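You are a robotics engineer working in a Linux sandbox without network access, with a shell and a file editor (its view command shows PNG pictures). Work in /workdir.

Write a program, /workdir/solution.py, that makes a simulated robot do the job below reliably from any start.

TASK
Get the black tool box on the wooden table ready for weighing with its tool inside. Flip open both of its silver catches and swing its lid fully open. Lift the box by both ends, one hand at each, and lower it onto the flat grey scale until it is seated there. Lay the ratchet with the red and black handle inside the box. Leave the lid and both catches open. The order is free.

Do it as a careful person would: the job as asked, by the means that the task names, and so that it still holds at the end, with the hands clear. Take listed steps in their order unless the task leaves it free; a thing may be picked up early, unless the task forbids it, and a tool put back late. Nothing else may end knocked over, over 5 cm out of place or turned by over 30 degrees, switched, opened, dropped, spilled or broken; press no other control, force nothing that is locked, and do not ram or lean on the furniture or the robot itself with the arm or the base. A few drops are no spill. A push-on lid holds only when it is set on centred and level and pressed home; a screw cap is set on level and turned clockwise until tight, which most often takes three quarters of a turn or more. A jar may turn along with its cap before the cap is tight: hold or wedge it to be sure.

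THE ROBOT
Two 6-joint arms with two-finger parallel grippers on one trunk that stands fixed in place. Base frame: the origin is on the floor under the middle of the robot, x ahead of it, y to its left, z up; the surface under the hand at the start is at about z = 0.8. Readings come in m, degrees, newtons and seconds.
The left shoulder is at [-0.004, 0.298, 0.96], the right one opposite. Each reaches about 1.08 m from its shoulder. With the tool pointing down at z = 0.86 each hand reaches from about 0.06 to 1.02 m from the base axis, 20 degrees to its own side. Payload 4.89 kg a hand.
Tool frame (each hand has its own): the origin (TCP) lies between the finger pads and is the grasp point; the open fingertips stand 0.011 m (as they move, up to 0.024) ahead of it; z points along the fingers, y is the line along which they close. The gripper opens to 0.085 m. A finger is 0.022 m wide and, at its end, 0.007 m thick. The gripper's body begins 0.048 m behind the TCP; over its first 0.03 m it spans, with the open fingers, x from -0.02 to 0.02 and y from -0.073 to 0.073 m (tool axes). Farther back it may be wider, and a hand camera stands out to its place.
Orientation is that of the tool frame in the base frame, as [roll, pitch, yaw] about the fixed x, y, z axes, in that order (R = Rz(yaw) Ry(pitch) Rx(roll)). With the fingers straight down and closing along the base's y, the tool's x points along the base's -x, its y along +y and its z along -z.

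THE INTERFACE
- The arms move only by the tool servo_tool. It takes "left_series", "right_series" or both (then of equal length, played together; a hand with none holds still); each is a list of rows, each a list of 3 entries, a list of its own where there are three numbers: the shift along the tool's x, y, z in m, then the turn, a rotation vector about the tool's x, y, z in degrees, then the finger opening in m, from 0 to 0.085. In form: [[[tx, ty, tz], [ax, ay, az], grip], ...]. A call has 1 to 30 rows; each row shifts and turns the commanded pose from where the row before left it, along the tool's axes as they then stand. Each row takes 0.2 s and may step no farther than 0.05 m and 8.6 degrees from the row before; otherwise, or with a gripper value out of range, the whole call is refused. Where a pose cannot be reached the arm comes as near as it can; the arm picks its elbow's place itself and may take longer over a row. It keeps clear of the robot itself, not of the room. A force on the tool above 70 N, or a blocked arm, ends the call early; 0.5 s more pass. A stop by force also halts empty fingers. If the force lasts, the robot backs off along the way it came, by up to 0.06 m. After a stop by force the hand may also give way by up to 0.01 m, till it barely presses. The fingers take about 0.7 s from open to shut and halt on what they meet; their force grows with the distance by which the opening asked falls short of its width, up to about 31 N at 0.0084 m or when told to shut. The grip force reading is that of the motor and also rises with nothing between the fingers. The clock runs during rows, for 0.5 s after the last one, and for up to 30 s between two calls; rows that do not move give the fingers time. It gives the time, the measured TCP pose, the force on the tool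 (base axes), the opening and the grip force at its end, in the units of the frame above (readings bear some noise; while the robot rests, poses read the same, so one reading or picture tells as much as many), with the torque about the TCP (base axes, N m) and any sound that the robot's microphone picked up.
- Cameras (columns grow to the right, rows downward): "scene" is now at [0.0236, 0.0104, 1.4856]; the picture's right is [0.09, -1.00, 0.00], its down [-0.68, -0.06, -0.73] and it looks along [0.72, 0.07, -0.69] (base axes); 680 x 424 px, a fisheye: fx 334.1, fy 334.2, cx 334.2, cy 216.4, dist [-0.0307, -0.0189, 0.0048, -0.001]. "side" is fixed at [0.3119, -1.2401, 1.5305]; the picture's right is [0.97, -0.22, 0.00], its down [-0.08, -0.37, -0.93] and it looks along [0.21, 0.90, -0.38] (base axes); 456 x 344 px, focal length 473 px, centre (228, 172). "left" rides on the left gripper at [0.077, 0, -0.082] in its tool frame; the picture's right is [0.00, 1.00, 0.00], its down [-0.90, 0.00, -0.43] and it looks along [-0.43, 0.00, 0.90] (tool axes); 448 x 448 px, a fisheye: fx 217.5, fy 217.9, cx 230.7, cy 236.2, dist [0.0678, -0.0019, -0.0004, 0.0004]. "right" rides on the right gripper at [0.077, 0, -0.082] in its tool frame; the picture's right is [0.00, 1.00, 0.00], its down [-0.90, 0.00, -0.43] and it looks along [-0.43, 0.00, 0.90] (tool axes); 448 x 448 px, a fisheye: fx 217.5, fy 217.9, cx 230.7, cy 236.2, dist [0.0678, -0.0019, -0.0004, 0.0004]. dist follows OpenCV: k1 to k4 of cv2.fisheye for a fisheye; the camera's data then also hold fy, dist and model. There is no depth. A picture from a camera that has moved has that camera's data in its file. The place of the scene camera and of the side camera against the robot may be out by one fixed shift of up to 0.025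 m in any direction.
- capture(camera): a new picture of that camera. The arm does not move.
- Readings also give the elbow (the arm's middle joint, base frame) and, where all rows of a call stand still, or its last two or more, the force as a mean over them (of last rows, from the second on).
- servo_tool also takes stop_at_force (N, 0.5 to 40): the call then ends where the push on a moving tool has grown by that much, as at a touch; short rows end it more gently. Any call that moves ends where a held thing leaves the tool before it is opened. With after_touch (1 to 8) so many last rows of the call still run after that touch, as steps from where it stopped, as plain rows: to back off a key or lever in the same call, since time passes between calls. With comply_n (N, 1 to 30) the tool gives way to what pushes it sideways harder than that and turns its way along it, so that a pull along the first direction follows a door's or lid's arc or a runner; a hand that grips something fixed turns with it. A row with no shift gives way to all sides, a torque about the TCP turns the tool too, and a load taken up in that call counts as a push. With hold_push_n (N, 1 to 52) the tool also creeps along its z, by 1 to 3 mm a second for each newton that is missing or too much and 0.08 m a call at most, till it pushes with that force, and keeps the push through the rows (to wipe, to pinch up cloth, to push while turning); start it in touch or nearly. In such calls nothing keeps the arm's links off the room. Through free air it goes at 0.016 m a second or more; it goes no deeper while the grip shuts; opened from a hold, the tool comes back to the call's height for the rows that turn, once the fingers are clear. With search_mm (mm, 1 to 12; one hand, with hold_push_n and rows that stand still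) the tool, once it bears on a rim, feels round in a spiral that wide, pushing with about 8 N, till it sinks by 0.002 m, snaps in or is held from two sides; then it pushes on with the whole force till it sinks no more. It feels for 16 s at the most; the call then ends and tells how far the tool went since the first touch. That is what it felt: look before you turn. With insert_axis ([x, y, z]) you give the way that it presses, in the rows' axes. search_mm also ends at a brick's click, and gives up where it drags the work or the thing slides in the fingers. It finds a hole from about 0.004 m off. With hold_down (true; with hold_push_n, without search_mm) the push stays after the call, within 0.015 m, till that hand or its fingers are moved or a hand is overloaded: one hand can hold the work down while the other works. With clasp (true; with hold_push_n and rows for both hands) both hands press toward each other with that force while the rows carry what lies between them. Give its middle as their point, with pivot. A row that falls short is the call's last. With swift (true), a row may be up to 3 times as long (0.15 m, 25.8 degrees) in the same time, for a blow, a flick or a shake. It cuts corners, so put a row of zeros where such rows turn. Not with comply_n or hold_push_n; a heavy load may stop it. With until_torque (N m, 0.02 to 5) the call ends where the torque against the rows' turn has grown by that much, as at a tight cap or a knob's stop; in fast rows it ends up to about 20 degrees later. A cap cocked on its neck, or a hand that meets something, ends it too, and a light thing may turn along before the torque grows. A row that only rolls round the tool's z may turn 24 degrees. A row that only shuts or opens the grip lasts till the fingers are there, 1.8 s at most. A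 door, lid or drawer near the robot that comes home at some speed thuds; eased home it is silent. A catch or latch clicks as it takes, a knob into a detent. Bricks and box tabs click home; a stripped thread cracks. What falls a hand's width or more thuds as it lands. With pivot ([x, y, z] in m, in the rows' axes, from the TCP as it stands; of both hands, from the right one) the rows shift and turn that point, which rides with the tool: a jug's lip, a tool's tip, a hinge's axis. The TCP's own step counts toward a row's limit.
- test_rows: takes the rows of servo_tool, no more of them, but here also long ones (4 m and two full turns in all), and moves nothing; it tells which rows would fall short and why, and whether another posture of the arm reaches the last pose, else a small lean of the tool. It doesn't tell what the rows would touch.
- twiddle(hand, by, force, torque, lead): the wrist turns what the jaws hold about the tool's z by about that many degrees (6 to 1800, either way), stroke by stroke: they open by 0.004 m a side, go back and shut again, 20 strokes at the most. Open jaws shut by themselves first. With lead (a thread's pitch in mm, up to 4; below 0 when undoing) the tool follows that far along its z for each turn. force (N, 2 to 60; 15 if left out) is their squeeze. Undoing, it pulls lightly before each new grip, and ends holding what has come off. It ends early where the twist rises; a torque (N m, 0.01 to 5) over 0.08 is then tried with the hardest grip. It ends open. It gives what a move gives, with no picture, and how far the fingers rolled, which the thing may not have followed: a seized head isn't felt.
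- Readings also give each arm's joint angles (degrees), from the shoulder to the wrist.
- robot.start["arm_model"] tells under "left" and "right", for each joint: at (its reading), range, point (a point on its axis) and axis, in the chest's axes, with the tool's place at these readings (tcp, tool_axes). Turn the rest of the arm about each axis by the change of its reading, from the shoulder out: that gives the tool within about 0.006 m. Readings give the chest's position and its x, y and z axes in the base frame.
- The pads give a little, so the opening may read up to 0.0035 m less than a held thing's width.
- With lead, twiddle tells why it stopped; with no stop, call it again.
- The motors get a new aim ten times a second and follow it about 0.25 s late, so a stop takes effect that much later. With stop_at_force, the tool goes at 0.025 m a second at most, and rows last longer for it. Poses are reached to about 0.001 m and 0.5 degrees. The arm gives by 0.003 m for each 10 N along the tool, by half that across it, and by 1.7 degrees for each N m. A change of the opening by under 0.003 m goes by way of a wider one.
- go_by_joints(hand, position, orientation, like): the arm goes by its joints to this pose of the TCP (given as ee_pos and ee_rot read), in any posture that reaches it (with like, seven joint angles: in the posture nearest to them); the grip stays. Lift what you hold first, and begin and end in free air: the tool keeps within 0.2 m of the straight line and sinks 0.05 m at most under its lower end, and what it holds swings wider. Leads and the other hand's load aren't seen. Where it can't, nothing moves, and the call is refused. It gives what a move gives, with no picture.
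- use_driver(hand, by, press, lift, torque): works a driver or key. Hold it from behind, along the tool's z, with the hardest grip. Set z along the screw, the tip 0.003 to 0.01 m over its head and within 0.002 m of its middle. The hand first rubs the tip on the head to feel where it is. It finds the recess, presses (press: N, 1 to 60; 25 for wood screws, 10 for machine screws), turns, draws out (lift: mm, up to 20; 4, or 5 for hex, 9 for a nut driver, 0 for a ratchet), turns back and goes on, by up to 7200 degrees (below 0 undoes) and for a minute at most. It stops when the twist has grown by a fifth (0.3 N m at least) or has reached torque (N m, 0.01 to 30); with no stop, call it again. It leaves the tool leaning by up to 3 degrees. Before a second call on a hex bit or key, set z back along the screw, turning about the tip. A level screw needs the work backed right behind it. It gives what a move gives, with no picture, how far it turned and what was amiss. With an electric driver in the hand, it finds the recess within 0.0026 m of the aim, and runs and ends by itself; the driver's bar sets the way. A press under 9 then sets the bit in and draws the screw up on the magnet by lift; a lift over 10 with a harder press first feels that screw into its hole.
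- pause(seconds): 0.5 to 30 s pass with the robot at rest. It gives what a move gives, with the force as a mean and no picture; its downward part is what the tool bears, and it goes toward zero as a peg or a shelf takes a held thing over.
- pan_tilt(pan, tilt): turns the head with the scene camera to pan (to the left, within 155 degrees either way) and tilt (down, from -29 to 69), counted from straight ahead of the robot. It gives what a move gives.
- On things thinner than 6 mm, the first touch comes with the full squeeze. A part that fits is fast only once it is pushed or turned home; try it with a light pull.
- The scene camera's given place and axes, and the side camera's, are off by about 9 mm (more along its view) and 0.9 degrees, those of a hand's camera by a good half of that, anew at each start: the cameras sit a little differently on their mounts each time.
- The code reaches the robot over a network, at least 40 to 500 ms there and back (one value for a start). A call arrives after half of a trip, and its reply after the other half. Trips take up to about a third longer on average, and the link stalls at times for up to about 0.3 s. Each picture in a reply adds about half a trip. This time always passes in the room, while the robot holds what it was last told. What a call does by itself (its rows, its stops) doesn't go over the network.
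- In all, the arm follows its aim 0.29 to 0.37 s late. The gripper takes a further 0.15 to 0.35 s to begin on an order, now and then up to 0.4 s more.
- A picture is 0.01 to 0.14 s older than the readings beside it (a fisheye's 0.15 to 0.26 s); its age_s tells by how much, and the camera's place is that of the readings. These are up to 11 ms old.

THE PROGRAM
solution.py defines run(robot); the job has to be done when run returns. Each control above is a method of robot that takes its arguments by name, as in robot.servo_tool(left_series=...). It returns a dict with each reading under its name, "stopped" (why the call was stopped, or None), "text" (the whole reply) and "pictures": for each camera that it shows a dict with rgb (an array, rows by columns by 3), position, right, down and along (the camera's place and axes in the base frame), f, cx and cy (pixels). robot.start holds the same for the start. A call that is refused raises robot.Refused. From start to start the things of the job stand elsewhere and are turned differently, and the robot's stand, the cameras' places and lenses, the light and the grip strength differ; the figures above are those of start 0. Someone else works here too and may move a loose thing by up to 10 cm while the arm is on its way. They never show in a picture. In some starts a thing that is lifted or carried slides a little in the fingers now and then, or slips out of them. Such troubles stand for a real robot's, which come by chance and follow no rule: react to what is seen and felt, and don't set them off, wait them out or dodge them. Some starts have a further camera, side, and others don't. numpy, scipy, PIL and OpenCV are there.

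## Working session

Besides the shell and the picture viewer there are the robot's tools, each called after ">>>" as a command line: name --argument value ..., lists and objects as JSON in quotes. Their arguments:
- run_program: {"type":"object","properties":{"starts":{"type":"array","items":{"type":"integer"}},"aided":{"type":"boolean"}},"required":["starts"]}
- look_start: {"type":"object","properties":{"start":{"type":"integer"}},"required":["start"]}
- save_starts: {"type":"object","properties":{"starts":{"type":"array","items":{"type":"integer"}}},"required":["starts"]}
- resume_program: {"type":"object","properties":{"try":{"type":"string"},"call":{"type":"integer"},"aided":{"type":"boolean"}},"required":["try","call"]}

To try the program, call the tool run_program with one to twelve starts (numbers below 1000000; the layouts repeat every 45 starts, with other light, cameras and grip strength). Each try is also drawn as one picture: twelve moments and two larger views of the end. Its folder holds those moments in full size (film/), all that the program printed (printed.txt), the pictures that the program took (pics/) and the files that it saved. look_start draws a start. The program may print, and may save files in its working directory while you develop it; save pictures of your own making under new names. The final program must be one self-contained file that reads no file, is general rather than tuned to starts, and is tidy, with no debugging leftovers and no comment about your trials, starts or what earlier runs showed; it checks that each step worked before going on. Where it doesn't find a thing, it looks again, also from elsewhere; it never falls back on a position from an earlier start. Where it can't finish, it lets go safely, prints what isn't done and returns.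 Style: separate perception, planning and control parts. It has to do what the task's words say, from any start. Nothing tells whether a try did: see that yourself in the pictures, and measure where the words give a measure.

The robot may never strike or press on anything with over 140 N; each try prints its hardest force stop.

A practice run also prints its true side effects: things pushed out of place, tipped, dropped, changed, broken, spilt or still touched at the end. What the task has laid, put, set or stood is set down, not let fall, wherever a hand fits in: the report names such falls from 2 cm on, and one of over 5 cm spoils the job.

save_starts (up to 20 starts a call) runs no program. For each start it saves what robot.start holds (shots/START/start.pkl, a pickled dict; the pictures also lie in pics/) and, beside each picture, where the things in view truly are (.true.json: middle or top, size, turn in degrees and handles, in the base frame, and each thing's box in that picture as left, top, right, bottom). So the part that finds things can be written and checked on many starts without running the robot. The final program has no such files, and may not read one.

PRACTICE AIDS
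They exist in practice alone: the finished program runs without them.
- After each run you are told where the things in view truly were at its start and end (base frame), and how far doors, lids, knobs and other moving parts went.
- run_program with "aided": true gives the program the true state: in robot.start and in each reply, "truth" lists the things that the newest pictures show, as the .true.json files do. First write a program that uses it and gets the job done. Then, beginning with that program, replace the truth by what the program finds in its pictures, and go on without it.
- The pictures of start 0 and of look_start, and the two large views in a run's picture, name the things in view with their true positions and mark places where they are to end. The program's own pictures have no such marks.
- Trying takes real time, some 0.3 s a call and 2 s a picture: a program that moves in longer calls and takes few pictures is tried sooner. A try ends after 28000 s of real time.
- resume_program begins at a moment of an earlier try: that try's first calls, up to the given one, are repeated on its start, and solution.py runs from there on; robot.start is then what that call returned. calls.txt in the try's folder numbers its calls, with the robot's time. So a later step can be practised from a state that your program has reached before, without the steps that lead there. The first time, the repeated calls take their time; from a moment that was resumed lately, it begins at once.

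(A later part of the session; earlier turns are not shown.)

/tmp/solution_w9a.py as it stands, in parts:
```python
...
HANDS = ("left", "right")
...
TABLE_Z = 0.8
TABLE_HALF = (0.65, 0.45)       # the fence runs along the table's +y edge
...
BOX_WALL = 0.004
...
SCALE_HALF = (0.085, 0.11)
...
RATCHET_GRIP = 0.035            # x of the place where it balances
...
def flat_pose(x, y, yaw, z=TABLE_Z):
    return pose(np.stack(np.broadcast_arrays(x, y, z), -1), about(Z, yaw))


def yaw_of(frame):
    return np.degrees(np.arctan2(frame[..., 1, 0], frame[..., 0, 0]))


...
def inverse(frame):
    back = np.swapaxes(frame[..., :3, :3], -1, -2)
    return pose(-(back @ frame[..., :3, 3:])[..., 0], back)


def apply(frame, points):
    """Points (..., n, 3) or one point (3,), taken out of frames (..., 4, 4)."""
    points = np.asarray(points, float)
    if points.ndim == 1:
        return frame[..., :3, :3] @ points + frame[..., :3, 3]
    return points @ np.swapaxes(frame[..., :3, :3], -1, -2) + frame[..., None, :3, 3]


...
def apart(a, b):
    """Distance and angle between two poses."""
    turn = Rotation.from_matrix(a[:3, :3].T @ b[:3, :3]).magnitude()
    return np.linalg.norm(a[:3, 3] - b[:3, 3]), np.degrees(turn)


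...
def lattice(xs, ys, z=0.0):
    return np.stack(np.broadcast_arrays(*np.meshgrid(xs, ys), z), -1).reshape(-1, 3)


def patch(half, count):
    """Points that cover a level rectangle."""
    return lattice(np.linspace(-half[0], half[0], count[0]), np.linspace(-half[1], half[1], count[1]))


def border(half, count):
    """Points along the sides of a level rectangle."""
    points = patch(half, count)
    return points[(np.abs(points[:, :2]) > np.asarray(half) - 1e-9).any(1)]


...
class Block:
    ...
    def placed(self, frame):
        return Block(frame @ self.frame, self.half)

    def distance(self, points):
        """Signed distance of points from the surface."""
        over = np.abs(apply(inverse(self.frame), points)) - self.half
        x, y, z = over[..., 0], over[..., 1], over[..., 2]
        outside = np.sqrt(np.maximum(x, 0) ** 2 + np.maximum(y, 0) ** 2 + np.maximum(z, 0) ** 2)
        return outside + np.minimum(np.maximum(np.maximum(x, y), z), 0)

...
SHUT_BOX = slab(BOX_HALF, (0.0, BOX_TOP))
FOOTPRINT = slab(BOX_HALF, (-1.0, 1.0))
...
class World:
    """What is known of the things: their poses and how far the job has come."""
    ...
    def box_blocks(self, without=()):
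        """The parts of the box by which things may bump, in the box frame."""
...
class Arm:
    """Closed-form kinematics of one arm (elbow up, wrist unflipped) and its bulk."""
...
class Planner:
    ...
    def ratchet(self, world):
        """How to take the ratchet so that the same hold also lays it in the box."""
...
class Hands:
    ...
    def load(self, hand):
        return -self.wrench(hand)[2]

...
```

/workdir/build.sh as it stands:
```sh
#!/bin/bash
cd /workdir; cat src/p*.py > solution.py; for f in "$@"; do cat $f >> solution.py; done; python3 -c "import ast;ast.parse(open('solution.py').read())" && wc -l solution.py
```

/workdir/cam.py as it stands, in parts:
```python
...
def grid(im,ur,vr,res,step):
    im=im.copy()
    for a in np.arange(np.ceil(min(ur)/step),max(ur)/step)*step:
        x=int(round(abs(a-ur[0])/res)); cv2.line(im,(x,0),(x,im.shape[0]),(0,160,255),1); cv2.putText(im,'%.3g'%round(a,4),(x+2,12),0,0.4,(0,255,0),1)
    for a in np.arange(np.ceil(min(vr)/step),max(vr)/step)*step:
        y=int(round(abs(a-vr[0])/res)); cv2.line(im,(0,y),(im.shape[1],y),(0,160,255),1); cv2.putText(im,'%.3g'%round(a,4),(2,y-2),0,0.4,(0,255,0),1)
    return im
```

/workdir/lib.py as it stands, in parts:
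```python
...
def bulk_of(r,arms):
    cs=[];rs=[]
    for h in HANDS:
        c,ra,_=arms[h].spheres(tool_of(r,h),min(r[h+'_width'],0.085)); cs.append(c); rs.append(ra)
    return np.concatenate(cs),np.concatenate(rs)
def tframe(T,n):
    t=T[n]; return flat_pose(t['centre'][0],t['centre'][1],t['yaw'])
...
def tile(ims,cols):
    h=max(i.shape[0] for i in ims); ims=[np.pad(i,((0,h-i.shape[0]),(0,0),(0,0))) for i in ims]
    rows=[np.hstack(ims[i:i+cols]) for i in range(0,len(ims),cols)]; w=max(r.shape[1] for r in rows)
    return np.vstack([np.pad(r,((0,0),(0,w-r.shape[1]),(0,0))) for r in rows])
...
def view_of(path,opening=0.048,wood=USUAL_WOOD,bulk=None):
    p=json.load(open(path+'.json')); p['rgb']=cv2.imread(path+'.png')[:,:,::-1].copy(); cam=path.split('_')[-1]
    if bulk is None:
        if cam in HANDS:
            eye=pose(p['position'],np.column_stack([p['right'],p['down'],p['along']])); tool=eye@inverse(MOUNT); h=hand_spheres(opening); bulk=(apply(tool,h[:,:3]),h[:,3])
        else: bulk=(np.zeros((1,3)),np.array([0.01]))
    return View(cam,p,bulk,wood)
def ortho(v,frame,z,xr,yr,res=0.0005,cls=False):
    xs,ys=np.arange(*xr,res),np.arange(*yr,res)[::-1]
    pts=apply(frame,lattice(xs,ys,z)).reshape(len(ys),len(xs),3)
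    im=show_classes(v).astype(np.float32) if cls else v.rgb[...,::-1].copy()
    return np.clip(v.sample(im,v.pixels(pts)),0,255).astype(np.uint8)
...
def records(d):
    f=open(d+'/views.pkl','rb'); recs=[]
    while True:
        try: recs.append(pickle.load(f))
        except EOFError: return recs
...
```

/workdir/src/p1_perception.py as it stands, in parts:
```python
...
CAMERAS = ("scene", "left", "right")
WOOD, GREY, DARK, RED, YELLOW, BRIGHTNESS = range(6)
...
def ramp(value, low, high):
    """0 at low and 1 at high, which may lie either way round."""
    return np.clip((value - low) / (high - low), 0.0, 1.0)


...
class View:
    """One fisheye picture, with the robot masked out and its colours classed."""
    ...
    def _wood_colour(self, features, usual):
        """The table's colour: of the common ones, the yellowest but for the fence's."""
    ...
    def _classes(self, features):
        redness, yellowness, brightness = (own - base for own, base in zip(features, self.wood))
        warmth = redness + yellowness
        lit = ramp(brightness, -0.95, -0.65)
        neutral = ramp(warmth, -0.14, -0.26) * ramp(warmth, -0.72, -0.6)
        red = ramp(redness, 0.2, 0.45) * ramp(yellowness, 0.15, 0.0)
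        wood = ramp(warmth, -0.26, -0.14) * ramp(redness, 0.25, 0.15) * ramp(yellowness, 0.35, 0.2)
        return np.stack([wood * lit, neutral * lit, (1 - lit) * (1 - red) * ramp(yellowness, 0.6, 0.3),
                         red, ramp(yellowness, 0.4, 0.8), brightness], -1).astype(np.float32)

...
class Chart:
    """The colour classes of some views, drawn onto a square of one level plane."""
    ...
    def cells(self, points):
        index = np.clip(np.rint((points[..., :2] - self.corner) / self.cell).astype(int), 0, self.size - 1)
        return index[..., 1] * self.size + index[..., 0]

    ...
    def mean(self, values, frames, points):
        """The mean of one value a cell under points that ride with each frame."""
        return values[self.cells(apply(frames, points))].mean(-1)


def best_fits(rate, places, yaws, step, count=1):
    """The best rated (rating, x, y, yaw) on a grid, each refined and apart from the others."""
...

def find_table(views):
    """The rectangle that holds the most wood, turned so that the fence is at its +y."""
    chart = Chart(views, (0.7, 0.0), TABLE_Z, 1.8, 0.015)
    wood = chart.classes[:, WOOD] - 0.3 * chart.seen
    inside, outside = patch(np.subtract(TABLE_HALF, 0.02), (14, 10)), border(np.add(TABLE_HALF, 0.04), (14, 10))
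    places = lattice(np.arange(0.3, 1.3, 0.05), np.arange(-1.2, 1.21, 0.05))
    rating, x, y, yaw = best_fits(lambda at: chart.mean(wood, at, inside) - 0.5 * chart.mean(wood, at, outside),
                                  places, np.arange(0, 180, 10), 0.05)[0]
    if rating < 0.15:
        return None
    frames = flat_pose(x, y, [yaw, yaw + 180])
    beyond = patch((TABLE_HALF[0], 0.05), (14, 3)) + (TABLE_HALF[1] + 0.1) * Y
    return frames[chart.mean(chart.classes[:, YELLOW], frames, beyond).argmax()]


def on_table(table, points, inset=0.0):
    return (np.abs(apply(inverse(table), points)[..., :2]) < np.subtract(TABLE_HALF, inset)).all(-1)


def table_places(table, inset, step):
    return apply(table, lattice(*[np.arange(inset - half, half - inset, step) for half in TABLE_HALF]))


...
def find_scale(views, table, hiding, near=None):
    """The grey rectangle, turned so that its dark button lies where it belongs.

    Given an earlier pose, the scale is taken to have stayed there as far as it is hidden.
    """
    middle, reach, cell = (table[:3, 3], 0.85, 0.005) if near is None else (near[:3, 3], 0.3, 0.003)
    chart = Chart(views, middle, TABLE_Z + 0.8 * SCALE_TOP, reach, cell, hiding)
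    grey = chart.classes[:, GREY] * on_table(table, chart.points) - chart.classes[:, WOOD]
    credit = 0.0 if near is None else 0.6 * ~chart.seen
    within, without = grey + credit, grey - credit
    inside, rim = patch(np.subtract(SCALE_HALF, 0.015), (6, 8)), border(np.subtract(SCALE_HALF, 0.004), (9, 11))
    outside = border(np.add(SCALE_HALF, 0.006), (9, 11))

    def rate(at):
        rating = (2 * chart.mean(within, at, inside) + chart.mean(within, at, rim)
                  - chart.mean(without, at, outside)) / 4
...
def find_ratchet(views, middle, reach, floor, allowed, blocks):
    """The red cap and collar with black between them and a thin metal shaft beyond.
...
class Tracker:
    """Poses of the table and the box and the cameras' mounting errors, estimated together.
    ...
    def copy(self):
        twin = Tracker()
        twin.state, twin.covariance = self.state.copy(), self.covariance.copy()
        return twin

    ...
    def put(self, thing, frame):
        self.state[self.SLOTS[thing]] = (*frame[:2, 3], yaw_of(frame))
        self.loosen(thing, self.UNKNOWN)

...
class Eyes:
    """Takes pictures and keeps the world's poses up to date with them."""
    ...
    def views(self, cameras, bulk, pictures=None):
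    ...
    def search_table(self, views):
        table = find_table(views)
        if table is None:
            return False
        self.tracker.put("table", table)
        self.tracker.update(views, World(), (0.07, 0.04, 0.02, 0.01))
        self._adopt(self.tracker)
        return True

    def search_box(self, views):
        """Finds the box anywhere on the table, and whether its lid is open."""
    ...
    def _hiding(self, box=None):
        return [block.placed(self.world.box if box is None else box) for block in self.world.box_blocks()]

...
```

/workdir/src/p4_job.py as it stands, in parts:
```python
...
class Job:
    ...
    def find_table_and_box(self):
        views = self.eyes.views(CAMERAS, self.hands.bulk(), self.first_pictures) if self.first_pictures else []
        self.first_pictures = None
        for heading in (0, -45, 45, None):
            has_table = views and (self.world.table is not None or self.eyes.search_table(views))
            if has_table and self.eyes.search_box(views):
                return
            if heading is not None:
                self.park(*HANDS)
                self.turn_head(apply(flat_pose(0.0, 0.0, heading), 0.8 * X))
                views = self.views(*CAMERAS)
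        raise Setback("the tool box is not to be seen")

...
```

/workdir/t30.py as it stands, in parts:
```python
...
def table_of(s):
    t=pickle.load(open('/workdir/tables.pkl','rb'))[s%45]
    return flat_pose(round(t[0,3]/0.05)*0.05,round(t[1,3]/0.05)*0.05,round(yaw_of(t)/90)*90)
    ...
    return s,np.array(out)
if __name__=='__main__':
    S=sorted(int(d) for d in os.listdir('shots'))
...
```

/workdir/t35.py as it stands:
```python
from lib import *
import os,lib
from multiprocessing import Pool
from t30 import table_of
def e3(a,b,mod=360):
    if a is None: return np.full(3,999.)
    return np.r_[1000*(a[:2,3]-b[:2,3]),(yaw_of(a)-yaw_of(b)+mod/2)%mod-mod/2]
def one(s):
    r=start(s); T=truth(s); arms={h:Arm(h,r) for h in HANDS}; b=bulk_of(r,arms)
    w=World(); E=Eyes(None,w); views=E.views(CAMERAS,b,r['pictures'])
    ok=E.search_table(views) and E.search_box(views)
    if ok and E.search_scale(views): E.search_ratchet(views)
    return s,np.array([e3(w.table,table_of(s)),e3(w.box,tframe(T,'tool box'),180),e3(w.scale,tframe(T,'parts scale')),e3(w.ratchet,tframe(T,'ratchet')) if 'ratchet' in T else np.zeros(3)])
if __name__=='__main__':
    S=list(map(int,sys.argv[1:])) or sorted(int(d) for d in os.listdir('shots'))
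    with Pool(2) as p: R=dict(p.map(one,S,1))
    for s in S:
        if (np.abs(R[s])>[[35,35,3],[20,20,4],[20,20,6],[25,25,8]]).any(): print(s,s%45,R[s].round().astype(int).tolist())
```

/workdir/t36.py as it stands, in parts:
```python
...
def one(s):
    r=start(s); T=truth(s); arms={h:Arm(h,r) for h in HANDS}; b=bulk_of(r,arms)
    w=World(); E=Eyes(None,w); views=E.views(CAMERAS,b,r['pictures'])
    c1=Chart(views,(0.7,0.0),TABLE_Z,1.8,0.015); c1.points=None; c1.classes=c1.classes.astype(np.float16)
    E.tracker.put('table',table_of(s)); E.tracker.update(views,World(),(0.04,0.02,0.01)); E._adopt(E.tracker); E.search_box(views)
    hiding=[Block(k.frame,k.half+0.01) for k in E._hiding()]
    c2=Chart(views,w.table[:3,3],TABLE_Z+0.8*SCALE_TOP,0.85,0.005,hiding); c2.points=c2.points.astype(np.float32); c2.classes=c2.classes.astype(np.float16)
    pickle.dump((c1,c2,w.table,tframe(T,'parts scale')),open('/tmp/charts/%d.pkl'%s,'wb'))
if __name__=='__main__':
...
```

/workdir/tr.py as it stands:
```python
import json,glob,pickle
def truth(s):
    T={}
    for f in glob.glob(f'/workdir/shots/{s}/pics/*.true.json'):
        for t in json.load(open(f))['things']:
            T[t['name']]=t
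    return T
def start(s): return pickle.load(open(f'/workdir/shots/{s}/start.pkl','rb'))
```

View /tmp/a.png

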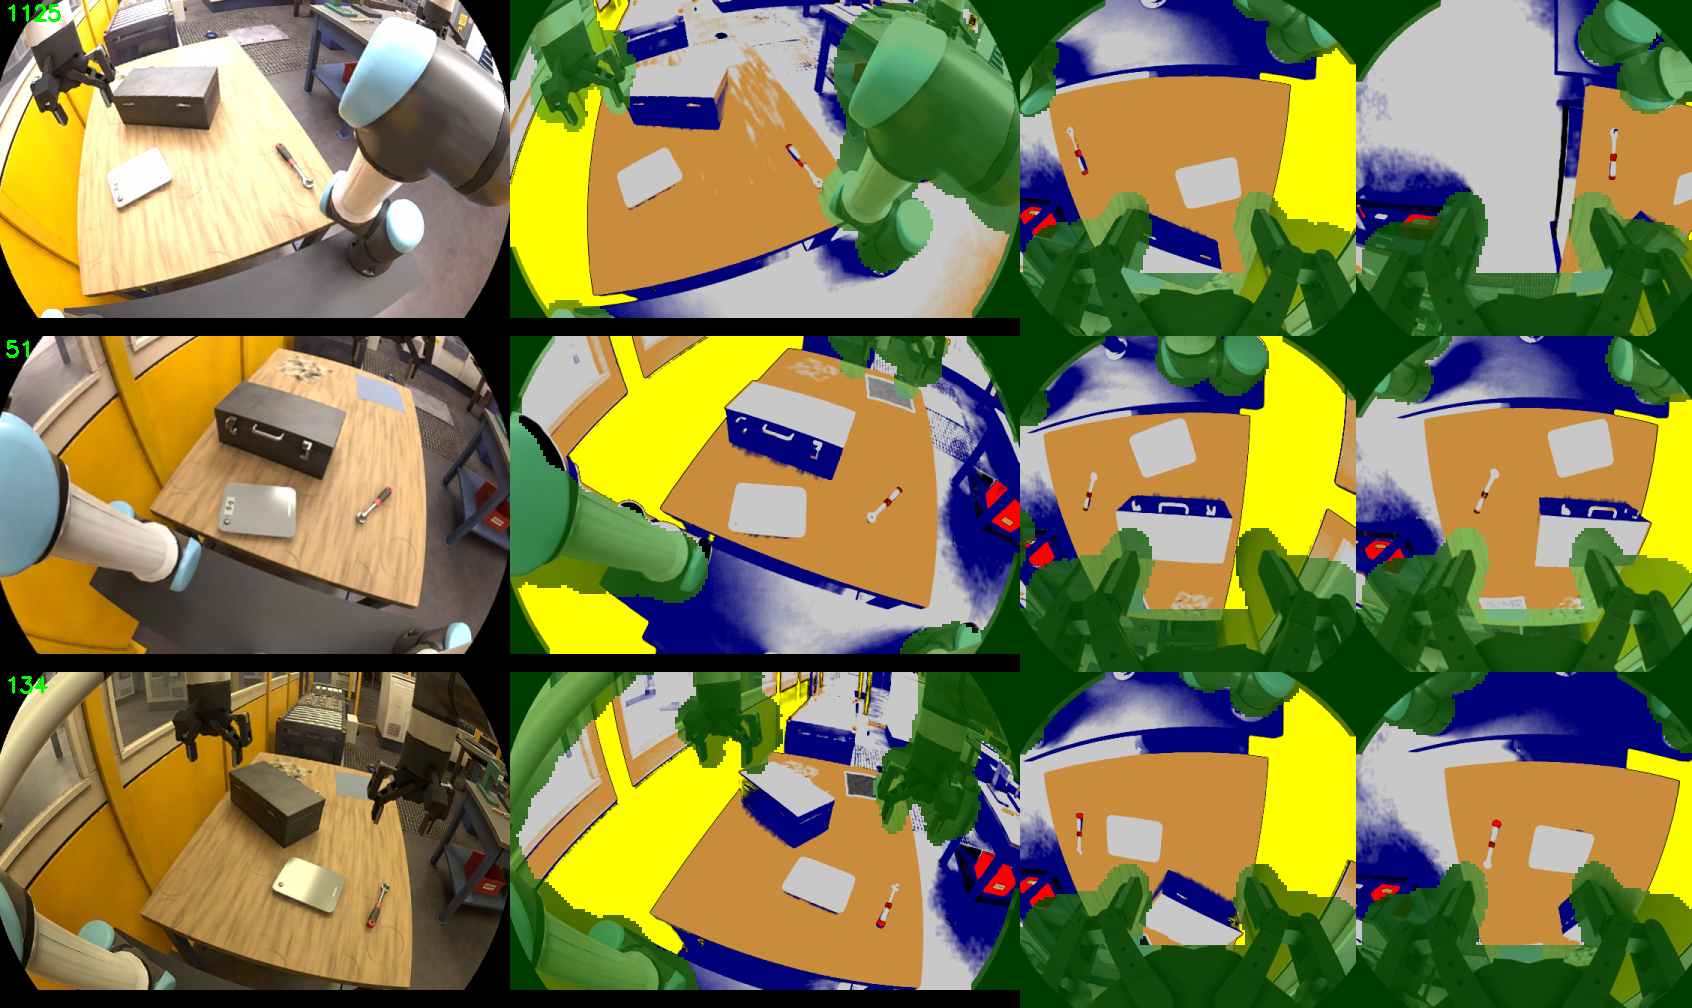

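```bash
cd /workdir && cat > t37.py <<'E'
from lib import *
import os
from multiprocessing import Pool
from t30 import table_of
def table_rates(chart):
    W=chart.classes[:,WOOD].astype(np.float32); wood=W-0.3*chart.seen; half=W-0.5*chart.seen
    inside,outside=patch(np.subtract(TABLE_HALF,0.02),(14,10)),border(np.add(TABLE_HALF,0.04),(14,10)); rim=border(np.subtract(TABLE_HALF,0.025),(14,10))
    return {'old':lambda at: chart.mean(wood,at,inside)-0.5*chart.mean(wood,at,outside),
            'rim':lambda at: chart.mean(wood,at,inside)+0.5*(chart.mean(wood,at,rim)-chart.mean(wood,at,outside)),
            'rim2':lambda at: chart.mean(wood,at,inside)+chart.mean(half,at,rim)-chart.mean(half,at,outside),
            'rim3':lambda at: chart.mean(wood,at,inside)+chart.mean(W-0.7*chart.seen,at,rim)-chart.mean(wood,at,outside)}
def one(s):
    c1,c2,t,sc=pickle.load(open('/tmp/charts/%d.pkl'%s,'rb')); tt=table_of(s); out={}
    places=lattice(np.arange(0.3,1.3,0.05),np.arange(-1.2,1.21,0.05)); grid=np.array([(x,y,a) for x,y in places[:,:2] for a in np.arange(0,180,10)])
    near=np.linalg.norm(grid[:,:2]-tt[:2,3],axis=1); grid=grid[near<0.6]
    far=(np.linalg.norm(grid[:,:2]-tt[:2,3],axis=1)>0.09)|(np.abs((grid[:,2]-yaw_of(tt)+90)%180-90)>15)
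    F=flat_pose(*grid.T)
    for n,rate in table_rates(c1).items():
        r=rate(F); off=rate(tt@flat_pose(0.02,0.02,4,0)[None])[0]; out[n]=(r[~far].max(),r[far].max(),off)
    return out
if __name__=='__main__':
    S=sorted(int(d) for d in os.listdir('shots'))
    with Pool(2) as p: R=p.map(one,S,1)
    for n in R[0]:
        a=np.array([r[n] for r in R]); m=(a[:,0]-a[:,1])/a[:,0]; o=np.argsort(m)[:6]
        print(n,'true',np.percentile(a[:,0],[0,5,50]).round(2),'margin',np.percentile(m,[0,2,10,50]).round(3),[(S[i],round(float(m[i]),3)) for i in o])
E
time OMP_NUM_THREADS=1 python3 t37.py
```

```text
old true [0.3  0.37 0.47] margin [-0.03   0.005  0.048  0.149] [(36, -0.03), (1072, -0.028), (1039, -0.003), (1004, 0.004), (1057, 0.005), (45, 0.005)]
rim true [0.52 0.59 0.71] margin [-0.012  0.039  0.158  0.254] [(9, -0.012), (51, 0.004), (20, 0.012), (1048, 0.037), (21, 0.039), (1069, 0.043)]
rim2 true [0.78 0.86 1.05] margin [-0.033  0.041  0.183  0.305] [(9, -0.033), (51, -0.028), (20, 0.005), (21, 0.039), (1069, 0.041), (1048, 0.05)]
rim3 true [0.42 0.55 0.72] margin [-0.064  0.055  0.252  0.414] [(9, -0.064), (51, -0.042), (20, 0.001), (21, 0.033), (1069, 0.054), (1090, 0.058)]
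real	0m41.559s
user	1m9.612s
sys	0m8.800s
```

```bash
cd /workdir && cat > t38.py <<'E'
from lib import *
import os
from multiprocessing import Pool
def scale_rates(chart,table):
    C=chart.classes.astype(np.float32)
    inside,rim=patch(np.subtract(SCALE_HALF,0.015),(6,8)),border(np.subtract(SCALE_HALF,0.004),(9,11)); outside=border(np.add(SCALE_HALF,0.006),(9,11))
    def mk(inset,mott=0.0):
        grey=C[:,GREY]*on_table(table,chart.points,inset)-C[:,WOOD]
        b=C[:,BRIGHTNESS].reshape(chart.size,-1); rough=np.abs(b-cv2.blur(b,(9,9))).ravel()
        def rate(at):
            return (2*chart.mean(grey,at,inside)+chart.mean(grey,at,rim)-chart.mean(grey,at,outside))/4-mott*chart.mean(rough,at,inside)
        return rate
    return {'old':mk(0),'over':mk(-0.04),'over+m':mk(-0.04,2.0)}
def one(s):
    c1,c2,t,sc=pickle.load(open('/tmp/charts/%d.pkl'%s,'rb')); out={}
    pl=table_places(t,0.06,0.02); pl=pl[c2.classes[c2.cells(pl),GREY]>0.2]; far=np.linalg.norm((pl-sc[:3,3])[:,:2],axis=1)>0.12
    for n,rate in scale_rates(c2,t).items():
        a=best_fits(rate,apply(sc,patch((0.02,0.02),(3,3))),np.arange(0,180,10),0.02)[0]
        b=best_fits(rate,pl[far],np.arange(0,180,10),0.02)[0] if far.any() else (0,0,0,0)
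        out[n]=(a[0],b[0],*apply(inverse(t),np.array([b[1],b[2],0]))[:2],c2.mean(c2.seen,sc,patch(SCALE_HALF,(8,8))))
    return out
if __name__=='__main__':
    S=sorted(int(d) for d in os.listdir('shots'))
    with Pool(2) as p: R=p.map(one,S,1)
    for n in R[0]:
        a=np.array([r[n] for r in R]); m=a[:,0]-a[:,1]; o=np.argsort(m)[:10]
        print(n,'true',np.percentile(a[:,0],[0,2,10,50]).round(2),'false',np.percentile(a[:,1],[50,90,98,100]).round(2))
        for i in o: print('    ',S[i],S[i]%45,a[i].round(2))
E
time OMP_NUM_THREADS=1 python3 t38.py
```

```text
old true [0.62 0.74 0.86 0.94] false [0.36 0.51 0.67 0.72]
     1007 17 [0.74 0.72 0.45 0.18 0.88]
     1064 29 [ 0.76  0.63  0.45 -0.27  1.  ]
     53 8 [0.84 0.69 0.44 0.19 1.  ]
     1008 18 [0.62 0.46 0.39 0.22 0.66]
     1088 8 [0.85 0.68 0.45 0.18 1.  ]
     17 17 [0.89 0.67 0.45 0.18 1.  ]
     1053 18 [0.69 0.47 0.39 0.22 0.72]
     1052 17 [0.87 0.64 0.41 0.23 1.  ]
     43 43 [ 0.9   0.67  0.37 -0.17  1.  ]
     18 18 [0.72 0.47 0.39 0.23 0.8 ]
over true [0.62 0.74 0.88 0.94] false [0.36 0.51 0.67 0.72]
     1007 17 [0.74 0.72 0.45 0.18 0.88]
     53 8 [0.84 0.69 0.44 0.19 1.  ]
     1008 18 [0.62 0.46 0.39 0.22 0.66]
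     1088 8 [0.85 0.68 0.45 0.18 1.  ]
     17 17 [0.89 0.67 0.45 0.18 1.  ]
     1053 18 [0.69 0.47 0.39 0.22 0.72]
     1052 17 [0.87 0.64 0.41 0.23 1.  ]
     43 43 [ 0.9   0.67  0.37 -0.17  1.  ]
     1064 29 [ 0.87  0.63  0.45 -0.27  1.  ]
     18 18 [0.72 0.47 0.39 0.23 0.8 ]
over+m true [0.59 0.66 0.78 0.85] false [0.32 0.49 0.59 0.66]
     1007 17 [0.66 0.59 0.45 0.18 0.88]
     1064 29 [ 0.75  0.62  0.45 -0.27  1.  ]
     43 43 [ 0.8   0.66  0.37 -0.17  1.  ]
     1088 8 [0.74 0.56 0.45 0.18 1.  ]
     53 8 [0.77 0.57 0.44 0.19 1.  ]
     1027 37 [ 0.84  0.6   0.45 -0.27  1.  ]
     17 17 [0.81 0.56 0.44 0.22 1.  ]
     15 15 [ 0.83  0.57  0.45 -0.27  1.  ]
     36 36 [ 0.66  0.4   0.35 -0.2   1.  ]
     51 6 [ 0.87  0.6   0.37 -0.17  1.  ]
real	0m19.492s
user	0m31.701s
sys	0m2.977s
```

```bash
cd /workdir && python3 - <<'E'
from lib import *
from t30 import table_of
print(sorted(round(float(apply(table_of(s),patch(TABLE_HALF,(2,2)))[:,0].min()),2) for s in range(45)))
ims=[]
for s in (9,51,20,21,36,1072,1039,1004):
    c1,c2,t,sc=pickle.load(open('/tmp/charts/%d.pkl'%s,'rb')); C=c1.classes.astype(np.float32)
    im=(C[:,WOOD,None]*[60,140,200]+C[:,YELLOW,None]*[0,255,255]+(~c1.seen)[:,None]*[0,70,0]).reshape(c1.size,-1,3).clip(0,255).astype(np.uint8)
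    im=cv2.resize(im,None,fx=2,fy=2,interpolation=cv2.INTER_NEAREST)
    def draw(fr,col):
        p=(apply(fr,patch(TABLE_HALF,(2,2)))[[0,1,3,2],:2]-c1.corner)/c1.cell*2+1; cv2.polylines(im,[p.astype(np.int32)],True,col,1)
    draw(table_of(s),(255,255,255))
    from t37 import table_rates
    for n,col in (('old',(0,0,255)),('rim3',(255,128,0))):
        r=best_fits(table_rates(c1)[n],lattice(np.arange(0.3,1.3,0.05),np.arange(-1.2,1.21,0.05)),np.arange(0,180,10),0.05)[0]; draw(flat_pose(*r[1:]),col)
    im=im[20:400,100:420].copy(); cv2.putText(im,str(s),(5,20),0,0.7,(0,255,0),2); ims.append(im)
cv2.imwrite('/tmp/a.png',tile(ims,4))
E
```

```text
[0.2, 0.2, 0.2, 0.2, 0.2, 0.2, 0.2, 0.2, 0.2, 0.2, 0.2, 0.2, 0.2, 0.2, 0.2, 0.2, 0.2, 0.2, 0.2, 0.2, 0.2, 0.2, 0.2, 0.2, 0.2, 0.2, 0.2, 0.2, 0.2, 0.2, 0.2, 0.2, 0.2, 0.2, 0.2, 0.25, 0.25, 0.25, 0.25, 0.25, 0.25, 0.25, 0.25, 0.6, 0.6]
```

View /tmp/a.png

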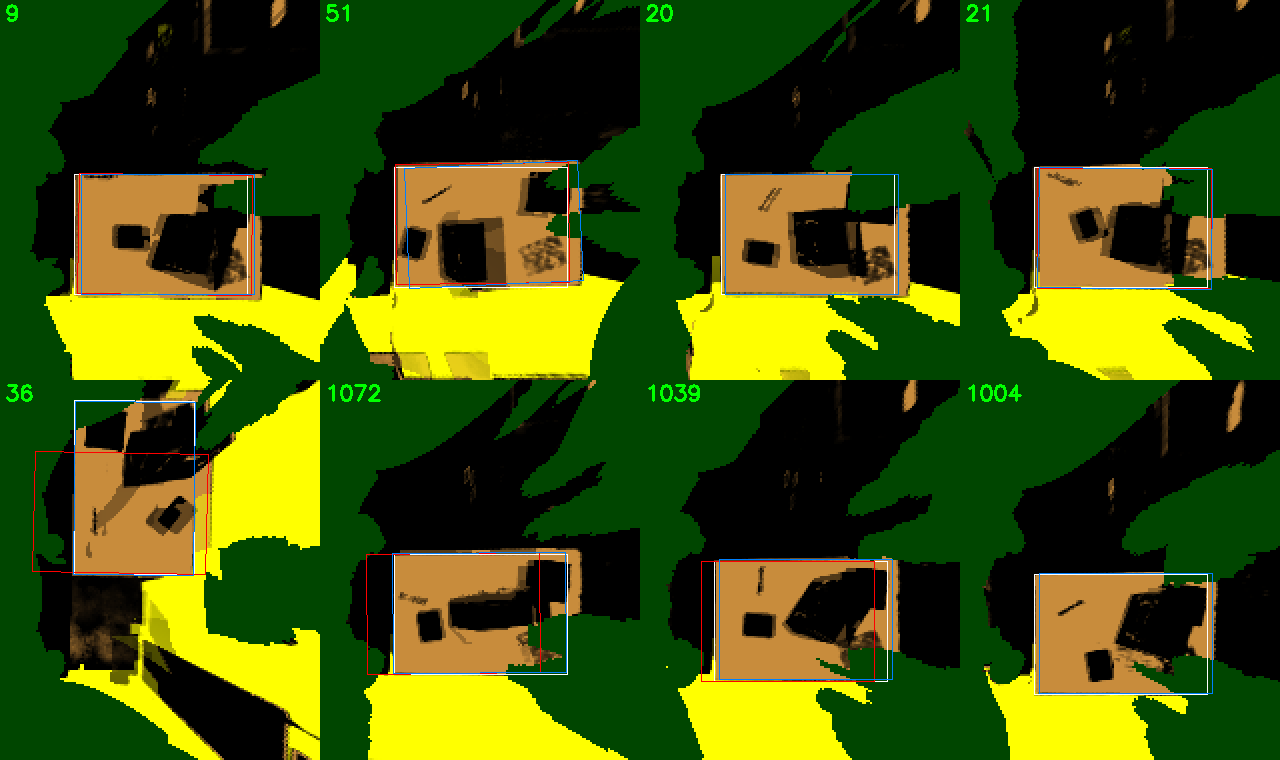

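```bash
cd /workdir && python3 - <<'E'
p='src/p1_perception.py'; s=open(p).read()
old=s[s.index('def find_table(views):'):s.index('    frames = flat_pose(x, y, [yaw, yaw + 180])\n    beyond')]
new='''def find_table(views):
    """The rectangle that holds the most wood and ends where the wood ends, turned so that the fence is at its +y."""
    chart = Chart(views, (0.7, 0.0), TABLE_Z, 1.8, 0.015)
    wood, only_wood = (chart.classes[:, WOOD] - doubt * chart.seen for doubt in (0.3, 0.7))
    inside = patch(np.subtract(TABLE_HALF, 0.02), (14, 10))
    rim, outside = (border(np.add(TABLE_HALF, by), (14, 10)) for by in (-0.025, 0.04))

    def rate(at):
        return chart.mean(wood, at, inside) + 0.7 * (chart.mean(only_wood, at, rim) - chart.mean(wood, at, outside))

    places = lattice(np.arange(0.3, 1.3, 0.05), np.arange(-1.2, 1.21, 0.05))
    rating, x, y, yaw = best_fits(rate, places, np.arange(0, 180, 10), 0.05)[0]
    if rating < 0.2:
        return None
'''
s=s.replace(old,new)
a="grey = chart.classes[:, GREY] * on_table(table, chart.points) - chart.classes[:, WOOD]"
assert a in s; s=s.replace(a,"grey = chart.classes[:, GREY] * on_table(table, chart.points, -0.04) - chart.classes[:, WOOD]")
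a='''        table = find_table(views)
        if table is None:
            return False
        self.tracker.put("table", table)
'''
assert a in s; s=s.replace(a,'''        """Finds the table, and begins the tracking afresh with it."""
        table = find_table(views)
        if table is None:
            return False
        self.tracker = Tracker()
        self.tracker.put("table", table)
''')
open(p,'w').write(s)
p='src/p4_job.py'; s=open(p).read()
a='''            has_table = views and (self.world.table is not None or self.eyes.search_table(views))
            if has_table and self.eyes.search_box(views):
'''
assert a in s; s=s.replace(a,'''            has_table = views and (self.knows_front or self.eyes.search_table(views))
            if has_table and self.eyes.search_box(views):
''')
open(p,'w').write(s)
E
time OMP_NUM_THREADS=1 timeout 575 python3 t35.py
```

```text
51 6 [[2, 4, 0], [2, 3, 0], [3, 3, 0], [999, 999, 999]]
107 17 [[1, -2, 0], [-2, -3, 0], [-4, -3, 176], [-5, -6, -2]]
1007 17 [[-8, 4, 1], [-4, 2, 0], [297, -687, -125], [-10, -2, -1]]
1008 18 [[-2, 9, 0], [0, 7, 0], [9, 5, -179], [-6, 2, -2]]
1053 18 [[-2, 3, 0], [-1, 2, 0], [10, -2, 179], [-4, -4, -6]]
1098 18 [[3, -1, 0], [3, -2, 0], [10, -2, 179], [-5, -8, -3]]
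real	5m25.599s
user	9m45.303s
sys	0m7.709s
```

```bash
cd /workdir && cat > t39.py <<'E'
from lib import *
import lib
from t30 import table_of
new=lib.colour_features
def oldf(rgb):
    r,g,b=np.moveaxis(np.log(np.asarray(rgb,np.float32)+8),-1,0); return r-g,g-b,(r+g+b)/3
ims=[]
for s in map(int,sys.argv[1:]):
    r=start(s); T=truth(s); arms={h:Arm(h,r) for h in HANDS}; b=bulk_of(r,arms); rt=tframe(T,'ratchet')
    for f in (oldf,new):
        lib.colour_features=f
        w=World(); E=Eyes(None,w); views=E.views(CAMERAS,b,r['pictures']); E.search_table(views); E.search_box(views)
        out=[find_ratchet(vs,rt[:3,3],0.24,TABLE_Z,lambda p:np.ones(len(p),bool),E._hiding()) for vs in [views]+[[v] for v in views]]
        big=find_ratchet(views,w.table[:3,3],0.8,TABLE_Z,lambda p:on_table(w.table,p),E._hiding())
        print(s,f.__name__,'%.2f'%big[0],['%.2f'%o[0] for o in out],[v.wood.round(2) for v in views])
    ims+=[np.vstack([ortho(v,rt,0.013,(-.13,.13),(-.04,.04),0.0006,c) for c in (False,True)]) for v in views]
cv2.imwrite('/tmp/a.png',tile(ims,3))
E
python3 t39.py 51 1125 134 1104
```

```text
51 oldf 0.37 ['0.39', '0.40', '0.35', '0.40'] [array([0.2 , 0.31, 5.24], dtype=float32), array([0.22, 0.31, 5.08], dtype=float32), array([0.09, 0.31, 5.41], dtype=float32)]
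51 colour_features 0.30 ['0.30', '0.41', '0.35', '0.16'] [array([0.2 , 0.31, 5.24], dtype=float32), array([0.22, 0.31, 5.08], dtype=float32), array([0.19, 0.32, 5.38], dtype=float32)]
1125 oldf 0.55 ['0.56', '0.44', '0.78', '0.70'] [array([0.01, 0.23, 5.48], dtype=float32), array([0.18, 0.26, 5.25], dtype=float32), array([0.22, 0.32, 5.11], dtype=float32)]
1125 colour_features 0.52 ['0.51', '0.35', '0.79', '0.70'] [array([0.15, 0.25, 5.46], dtype=float32), array([0.18, 0.26, 5.25], dtype=float32), array([0.22, 0.32, 5.11], dtype=float32)]
134 oldf 0.77 ['0.76', '0.77', '0.89', '0.79'] [array([0.22, 0.55, 4.94], dtype=float32), array([0.23, 0.32, 5.01], dtype=float32), array([0.19, 0.29, 5.01], dtype=float32)]
134 colour_features 0.77 ['0.76', '0.77', '0.89', '0.79'] [array([0.22, 0.55, 4.94], dtype=float32), array([0.23, 0.32, 5.01], dtype=float32), array([0.19, 0.29, 5.01], dtype=float32)]
1104 oldf 0.65 ['0.65', '0.89', '0.42', '0.46'] [array([0.14, 0.25, 5.26], dtype=float32), array([0.15, 0.27, 5.22], dtype=float32), array([0.2 , 0.32, 5.3 ], dtype=float32)]
1104 colour_features 0.66 ['0.67', '0.89', '0.44', '0.52'] [array([0.14, 0.25, 5.26], dtype=float32), array([0.15, 0.27, 5.22], dtype=float32), array([0.17, 0.28, 5.38], dtype=float32)]
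```

View /tmp/a.png

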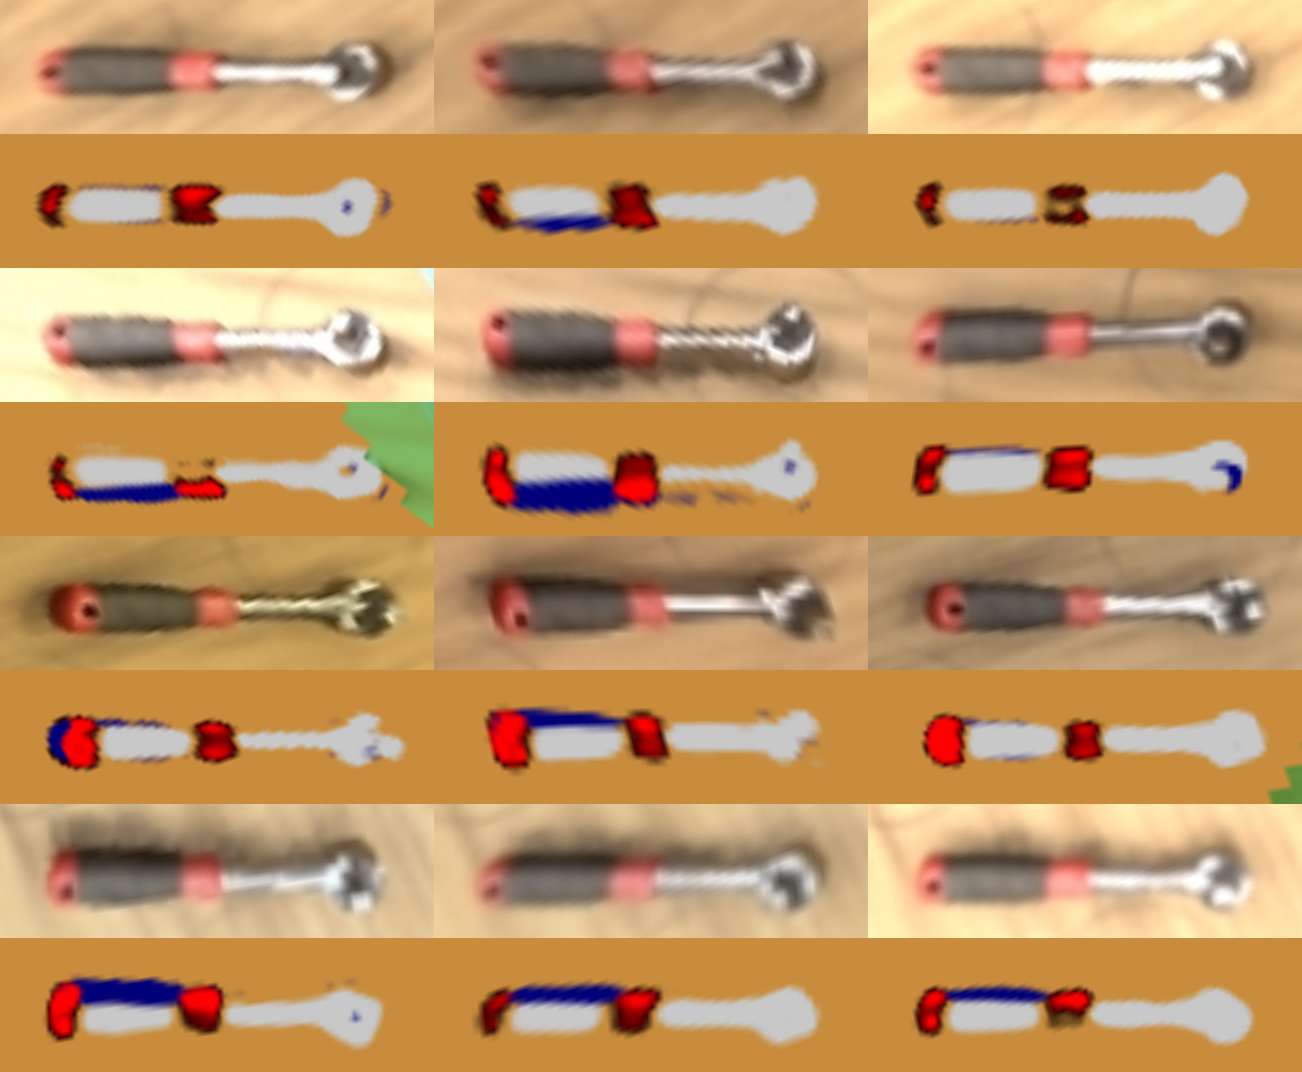

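```bash
cd /workdir && cat t18.py; ls -d runs/*/ | sed 's/_start.*//' | sort | uniq -c | tail -22 | tr '\n' ' '; ls runs/*/views.pkl | sed 's/_start.*//' | sort | uniq -c | tr '\n' ' '
```

```text
from lib import *
# close hand views of the ratchet from traced runs: fit with the cap in view and with it masked
rows=[]
for d in sorted(glob.glob('runs/0'+sys.argv[1]+'_start*')):
    try: recs=records(d)
    except Exception as e: continue
    for rec in recs:
        w=rec['world']
        if len(rec['cams'])!=1 or rec['cams'][0][0]=='scene' or w['ratchet'] is None or w['ratchet_inside'] or not w['lid']: continue
        eye=rec['cams'][0][1]
        if np.linalg.norm(eye[:2,3]-w['ratchet'][:2,3])>0.16: continue
        try: vs,tr=rec_views(d,rec)
        except Exception as e: continue
        W=World(**w); e=Eyes(None,W); e.tracker=tr; near=W.ratchet
        if not e.search_ratchet(vs,near): print(d,rec['n'],'not found'); continue
        full=W.ratchet; out=[]
        for cut in (-0.075,-0.04,-0.02):
            v=vs[0]; keep=v.open.copy()
            pts=apply(full,np.array([(cut,-.08,.013),(cut,.08,.013),(-.2,.08,.013),(-.2,-.08,.013)])); pts=np.concatenate([np.linspace(a,b,10) for a,b in zip(pts,np.roll(pts,-1,0))])
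            cv2.fillPoly(v.open,[np.clip(v.pixels(pts),-500,1000).astype(np.int32)],0)
            W.ratchet=near; ok=e.search_ratchet(vs,near); v.open=keep
            m=inverse(full)@W.ratchet; g=apply(m,RATCHET_GRIP*X)-RATCHET_GRIP*X
            out.append('%5.1f %5.1f %5.1f'%(g[0]*1000,g[1]*1000,yaw_of(m)) if ok else '      lost       ')
        print(d[5:],rec['n'],'h%.2f'%(eye[2,3]-0.8),' | '.join(out),flush=True)
     12 runs/013       1 runs/014      12 runs/015      12 runs/016      12 runs/017       2 runs/018       2 runs/019       2 runs/020       1 runs/021       1 runs/022       1 runs/023      12 runs/024       2 runs/025       2 runs/027      12 runs/028      12 runs/029       1 runs/030       1 runs/031       6 runs/032       1 runs/033       1 runs/034      12 runs/035      12 runs/012      12 runs/013      12 runs/015      12 runs/016      12 runs/017       2 runs/018       2 runs/019       2 runs/020       1 runs/021       1 runs/022       1 runs/023       2 runs/025       2 runs/027      12 runs/028       1 runs/030       6 runs/032       1 runs/033       1 runs/034 
```

```bash
cd /workdir && cat > t40.py <<'E'
from lib import *
import lib,os
from multiprocessing import Pool
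newf=lib.colour_features
def oldf(rgb):
    r,g,b=np.moveaxis(np.log(np.asarray(rgb,np.float32)+8),-1,0); return r-g,g-b,(r+g+b)/3
def classes(v,f,pink):
    feats=f(cv2.GaussianBlur(v.rgb,(0,0),0.7)); v.wood=v._wood_colour(feats,v.wood); c=v._classes(feats)
    if pink:
        re,ye,br=(a-b for a,b in zip(feats,v.wood)); lit=ramp(br,-0.95,-0.65)
        c[...,RED]=np.maximum(ramp(re,0.2,0.45),lit*ramp(re-0.6*ye,*pink))*ramp(ye,0.15,0.0)
    v.classes=c
VAR=[(oldf,None),(newf,None),(newf,(0.22,0.42)),(newf,(0.17,0.35))]
def run_(d):
    s=int(d.split('start')[1]); recs=records(d); out=[]; rt=tframe(truth(s%45),'ratchet')
    files={c:sorted(glob.glob(d+'/pics/*_%s.json'%c)) for c in CAMERAS}; k=dict.fromkeys(CAMERAS,0)
    for rec in recs:
        vs=[]; tr=Tracker(); tr.state=rec['state']; ps=[]
        for cam,stated in rec['cams']:
            while k[cam]<len(files[cam]) and not np.allclose(json.load(open(files[cam][k[cam]]))['position'],stated[:3,3],atol=1e-6): k[cam]+=1
            if k[cam]>=len(files[cam]): return out
            ps.append((cam,files[cam][k[cam]][:-5])); k[cam]+=1
        w=World(**rec['world'])
        if w.ratchet is None or not w.lid or len(ps)!=1 or ps[0][0]=='scene': continue
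        eye=rec['cams'][0][1]
        if np.linalg.norm(eye[:2,3]-w.ratchet[:2,3])>0.2: continue
        v=view_of(ps[0][1],wood=rec['woods'][ps[0][0]],bulk=rec['bulk']); v.eye=tr.eye(v)
        hid=[b.placed(w.box) for b in w.box_blocks()]; within=FOOTPRINT.placed(w.box); row=[]
        for f,pink in VAR:
            classes(v,f,pink)
            a=find_ratchet([v],w.ratchet[:3,3],0.24,TABLE_Z,lambda p:on_table(w.table,p,-0.03)&(within.distance(p)>0),hid)
            b=find_ratchet([v],w.box[:3,3],0.24,w.box[2,3]+BOX_WALL,lambda p:within.distance(p)<0,hid)
            own,other=(b,a) if w.ratchet_inside else (a,b); ref=w.ratchet if w.ratchet_inside else rt
            if own[1] is None: e=[np.nan]*3
            else: m=inverse(ref)@own[1]; g=apply(m,RATCHET_GRIP*X)-RATCHET_GRIP*X; e=[g[0]*1000,g[1]*1000,yaw_of(m)]
            row.append([own[0],other[0],*e])
        out.append((ps[0][1],w.ratchet_inside,apart(w.ratchet,rt)[0]<0.015,np.array(row)))
    return out
def shot(s):
    r=start(s); T=truth(s); arms={h:Arm(h,r) for h in HANDS}; b=bulk_of(r,arms); rt=tframe(T,'ratchet')
    from t30 import table_of
    vs=[View(c,r['pictures'][c],b) for c in CAMERAS]; box=tframe(T,'tool box'); t=table_of(s); row=[]
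    for f,pink in VAR:
        for v in vs: classes(v,f,pink)
        a=find_ratchet(vs,rt[:3,3],0.24,TABLE_Z,lambda p:on_table(t,p,-0.03),[SHUT_BOX.placed(box)])
        m=inverse(rt)@a[1] if a[1] is not None else np.full((4,4),np.nan); row.append([a[0],0,m[0,3]*1000,m[1,3]*1000,yaw_of(m)])
    return (s,False,True,np.array(row))
if __name__=='__main__':
    ds=[d for d in sorted(os.path.dirname(f) for f in glob.glob('runs/*/views.pkl')) if d[5:8] in ('015','016','017','028','032')]
    with Pool(2) as p:
        B=sum(p.map(run_,ds,1),[]); A=p.map(shot,sorted(int(d) for d in os.listdir('shots'))[::2]+[51],1)
    pickle.dump((A,B),open('/tmp/rat.pkl','wb'))
    for name,rows in (('first',A),('table',[b for b in B if not b[1] and b[2]]),('inside',[b for b in B if b[1]])):
        a=np.array([r[3] for r in rows]); print(name,len(a))
        for k in range(len(VAR)):
            good=np.abs(a[:,k,2:]).max(1)<15
            print('  ',k,'rating',np.percentile(a[:,k,0],[0,2,10,50]).round(2),'other',np.percentile(a[:,k,1],[90,98,100]).round(2),'bad',(~good).sum(),'mean',a[good,k,2:].mean(0).round(2),'sd',a[good,k,2:].std(0).round(2))
E
time OMP_NUM_THREADS=1 timeout 575 python3 t40.py
```

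```text
first 102
   0 rating [-0.08  0.01  0.15  0.37] other [0. 0. 0.] bad 15 mean [ 0.71 -0.24 -0.03] sd [5.31 4.5  2.05]
   1 rating [-0.08  0.01  0.15  0.37] other [0. 0. 0.] bad 16 mean [ 0.73 -0.25 -0.03] sd [5.34 4.52 2.06]
   2 rating [0.06 0.22 0.31 0.51] other [0. 0. 0.] bad 13 mean [ 0.61 -0.06 -0.22] sd [5.13 4.85 1.76]
   3 rating [0.15 0.28 0.36 0.57] other [0. 0. 0.] bad 13 mean [ 0.57 -0.08 -0.32] sd [5.01 4.69 1.83]
table 113
   0 rating [0.   0.57 0.91 1.14] other [0. 0. 0.] bad 5 mean [-0.84  0.22 -0.15] sd [2.2  1.92 1.28]
   1 rating [0.   0.7  0.91 1.14] other [0. 0. 0.] bad 5 mean [-0.82  0.18 -0.18] sd [2.21 1.89 1.26]
   2 rating [0.   1.05 1.16 1.32] other [0. 0. 0.] bad 5 mean [-0.69  0.22 -0.16] sd [2.16 1.82 1.24]
   3 rating [0.   1.11 1.24 1.37] other [0. 0. 0.] bad 5 mean [-0.61  0.27 -0.1 ] sd [2.17 1.94 1.24]
inside 62
   0 rating [0.9  0.92 0.99 1.16] other [0. 0. 0.] bad 1 mean [-0.42 -0.09 -0.06] sd [2.87 2.51 1.28]
   1 rating [0.9  0.93 0.98 1.16] other [0. 0. 0.] bad 1 mean [-0.4  -0.07 -0.05] sd [2.87 2.52 1.26]
   2 rating [1.07 1.08 1.17 1.33] other [0. 0. 0.] bad 1 mean [-0.41 -0.14 -0.11] sd [2.75 2.57 1.18]
   3 rating [1.09 1.1  1.18 1.36] other [0. 0. 0.] bad 1 mean [-0.29 -0.   -0.01] sd [2.72 2.64 1.16]
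real	3m2.294s
user	5m35.361s
sys	0m3.597s
```

```bash
cd /workdir && python3 - <<'E'
p='src/p1_perception.py'; s=open(p).read()
a="        red = ramp(redness, 0.2, 0.45) * ramp(yellowness, 0.15, 0.0)\n"
assert a in s; s=s.replace(a,"        red = ramp(redness - 0.6 * lit * yellowness, 0.2, 0.4) * ramp(yellowness, 0.15, 0.0)\n")
open(p,'w').write(s)
E
sed -i 's/^VAR=.*/VAR=[(newf,None)]/' t40.py; OMP_NUM_THREADS=1 python3 t40.py; time OMP_NUM_THREADS=1 timeout 480 python3 t35.py
```

```text
first 102
   0 rating [0.09 0.25 0.33 0.53] other [0. 0. 0.] bad 13 mean [ 0.61 -0.   -0.18] sd [5.15 4.76 1.77]
table 113
   0 rating [0.   1.09 1.21 1.34] other [0. 0. 0.] bad 5 mean [-0.68  0.22 -0.15] sd [2.18 1.84 1.24]
inside 62
   0 rating [1.09 1.13 1.2  1.37] other [0. 0. 0.] bad 1 mean [-0.45 -0.03  0.08] sd [2.74 2.57 1.23]
107 17 [[1, -2, 0], [-2, -3, 0], [-4, -3, 176], [-4, -6, -1]]
1007 17 [[-8, 4, 1], [-4, 2, 0], [297, -687, -125], [-8, -2, -3]]
1008 18 [[-2, 9, 0], [0, 7, 0], [9, 5, -179], [-4, 2, 0]]
1053 18 [[-2, 3, 0], [-1, 2, 0], [10, -2, 179], [-2, -2, -4]]
1098 18 [[3, -1, 0], [3, -2, 0], [10, -2, 179], [-4, -8, -3]]
real	5m24.054s
user	9m56.731s
sys	0m10.420s
```

```bash
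cd /workdir && ./build.sh dev.py && awk 'length>120' src/*.py | wc -l && diff -r /tmp/src_w8 src | grep -c '^[<>]'
```

```text
2361 solution.py
0
62
```

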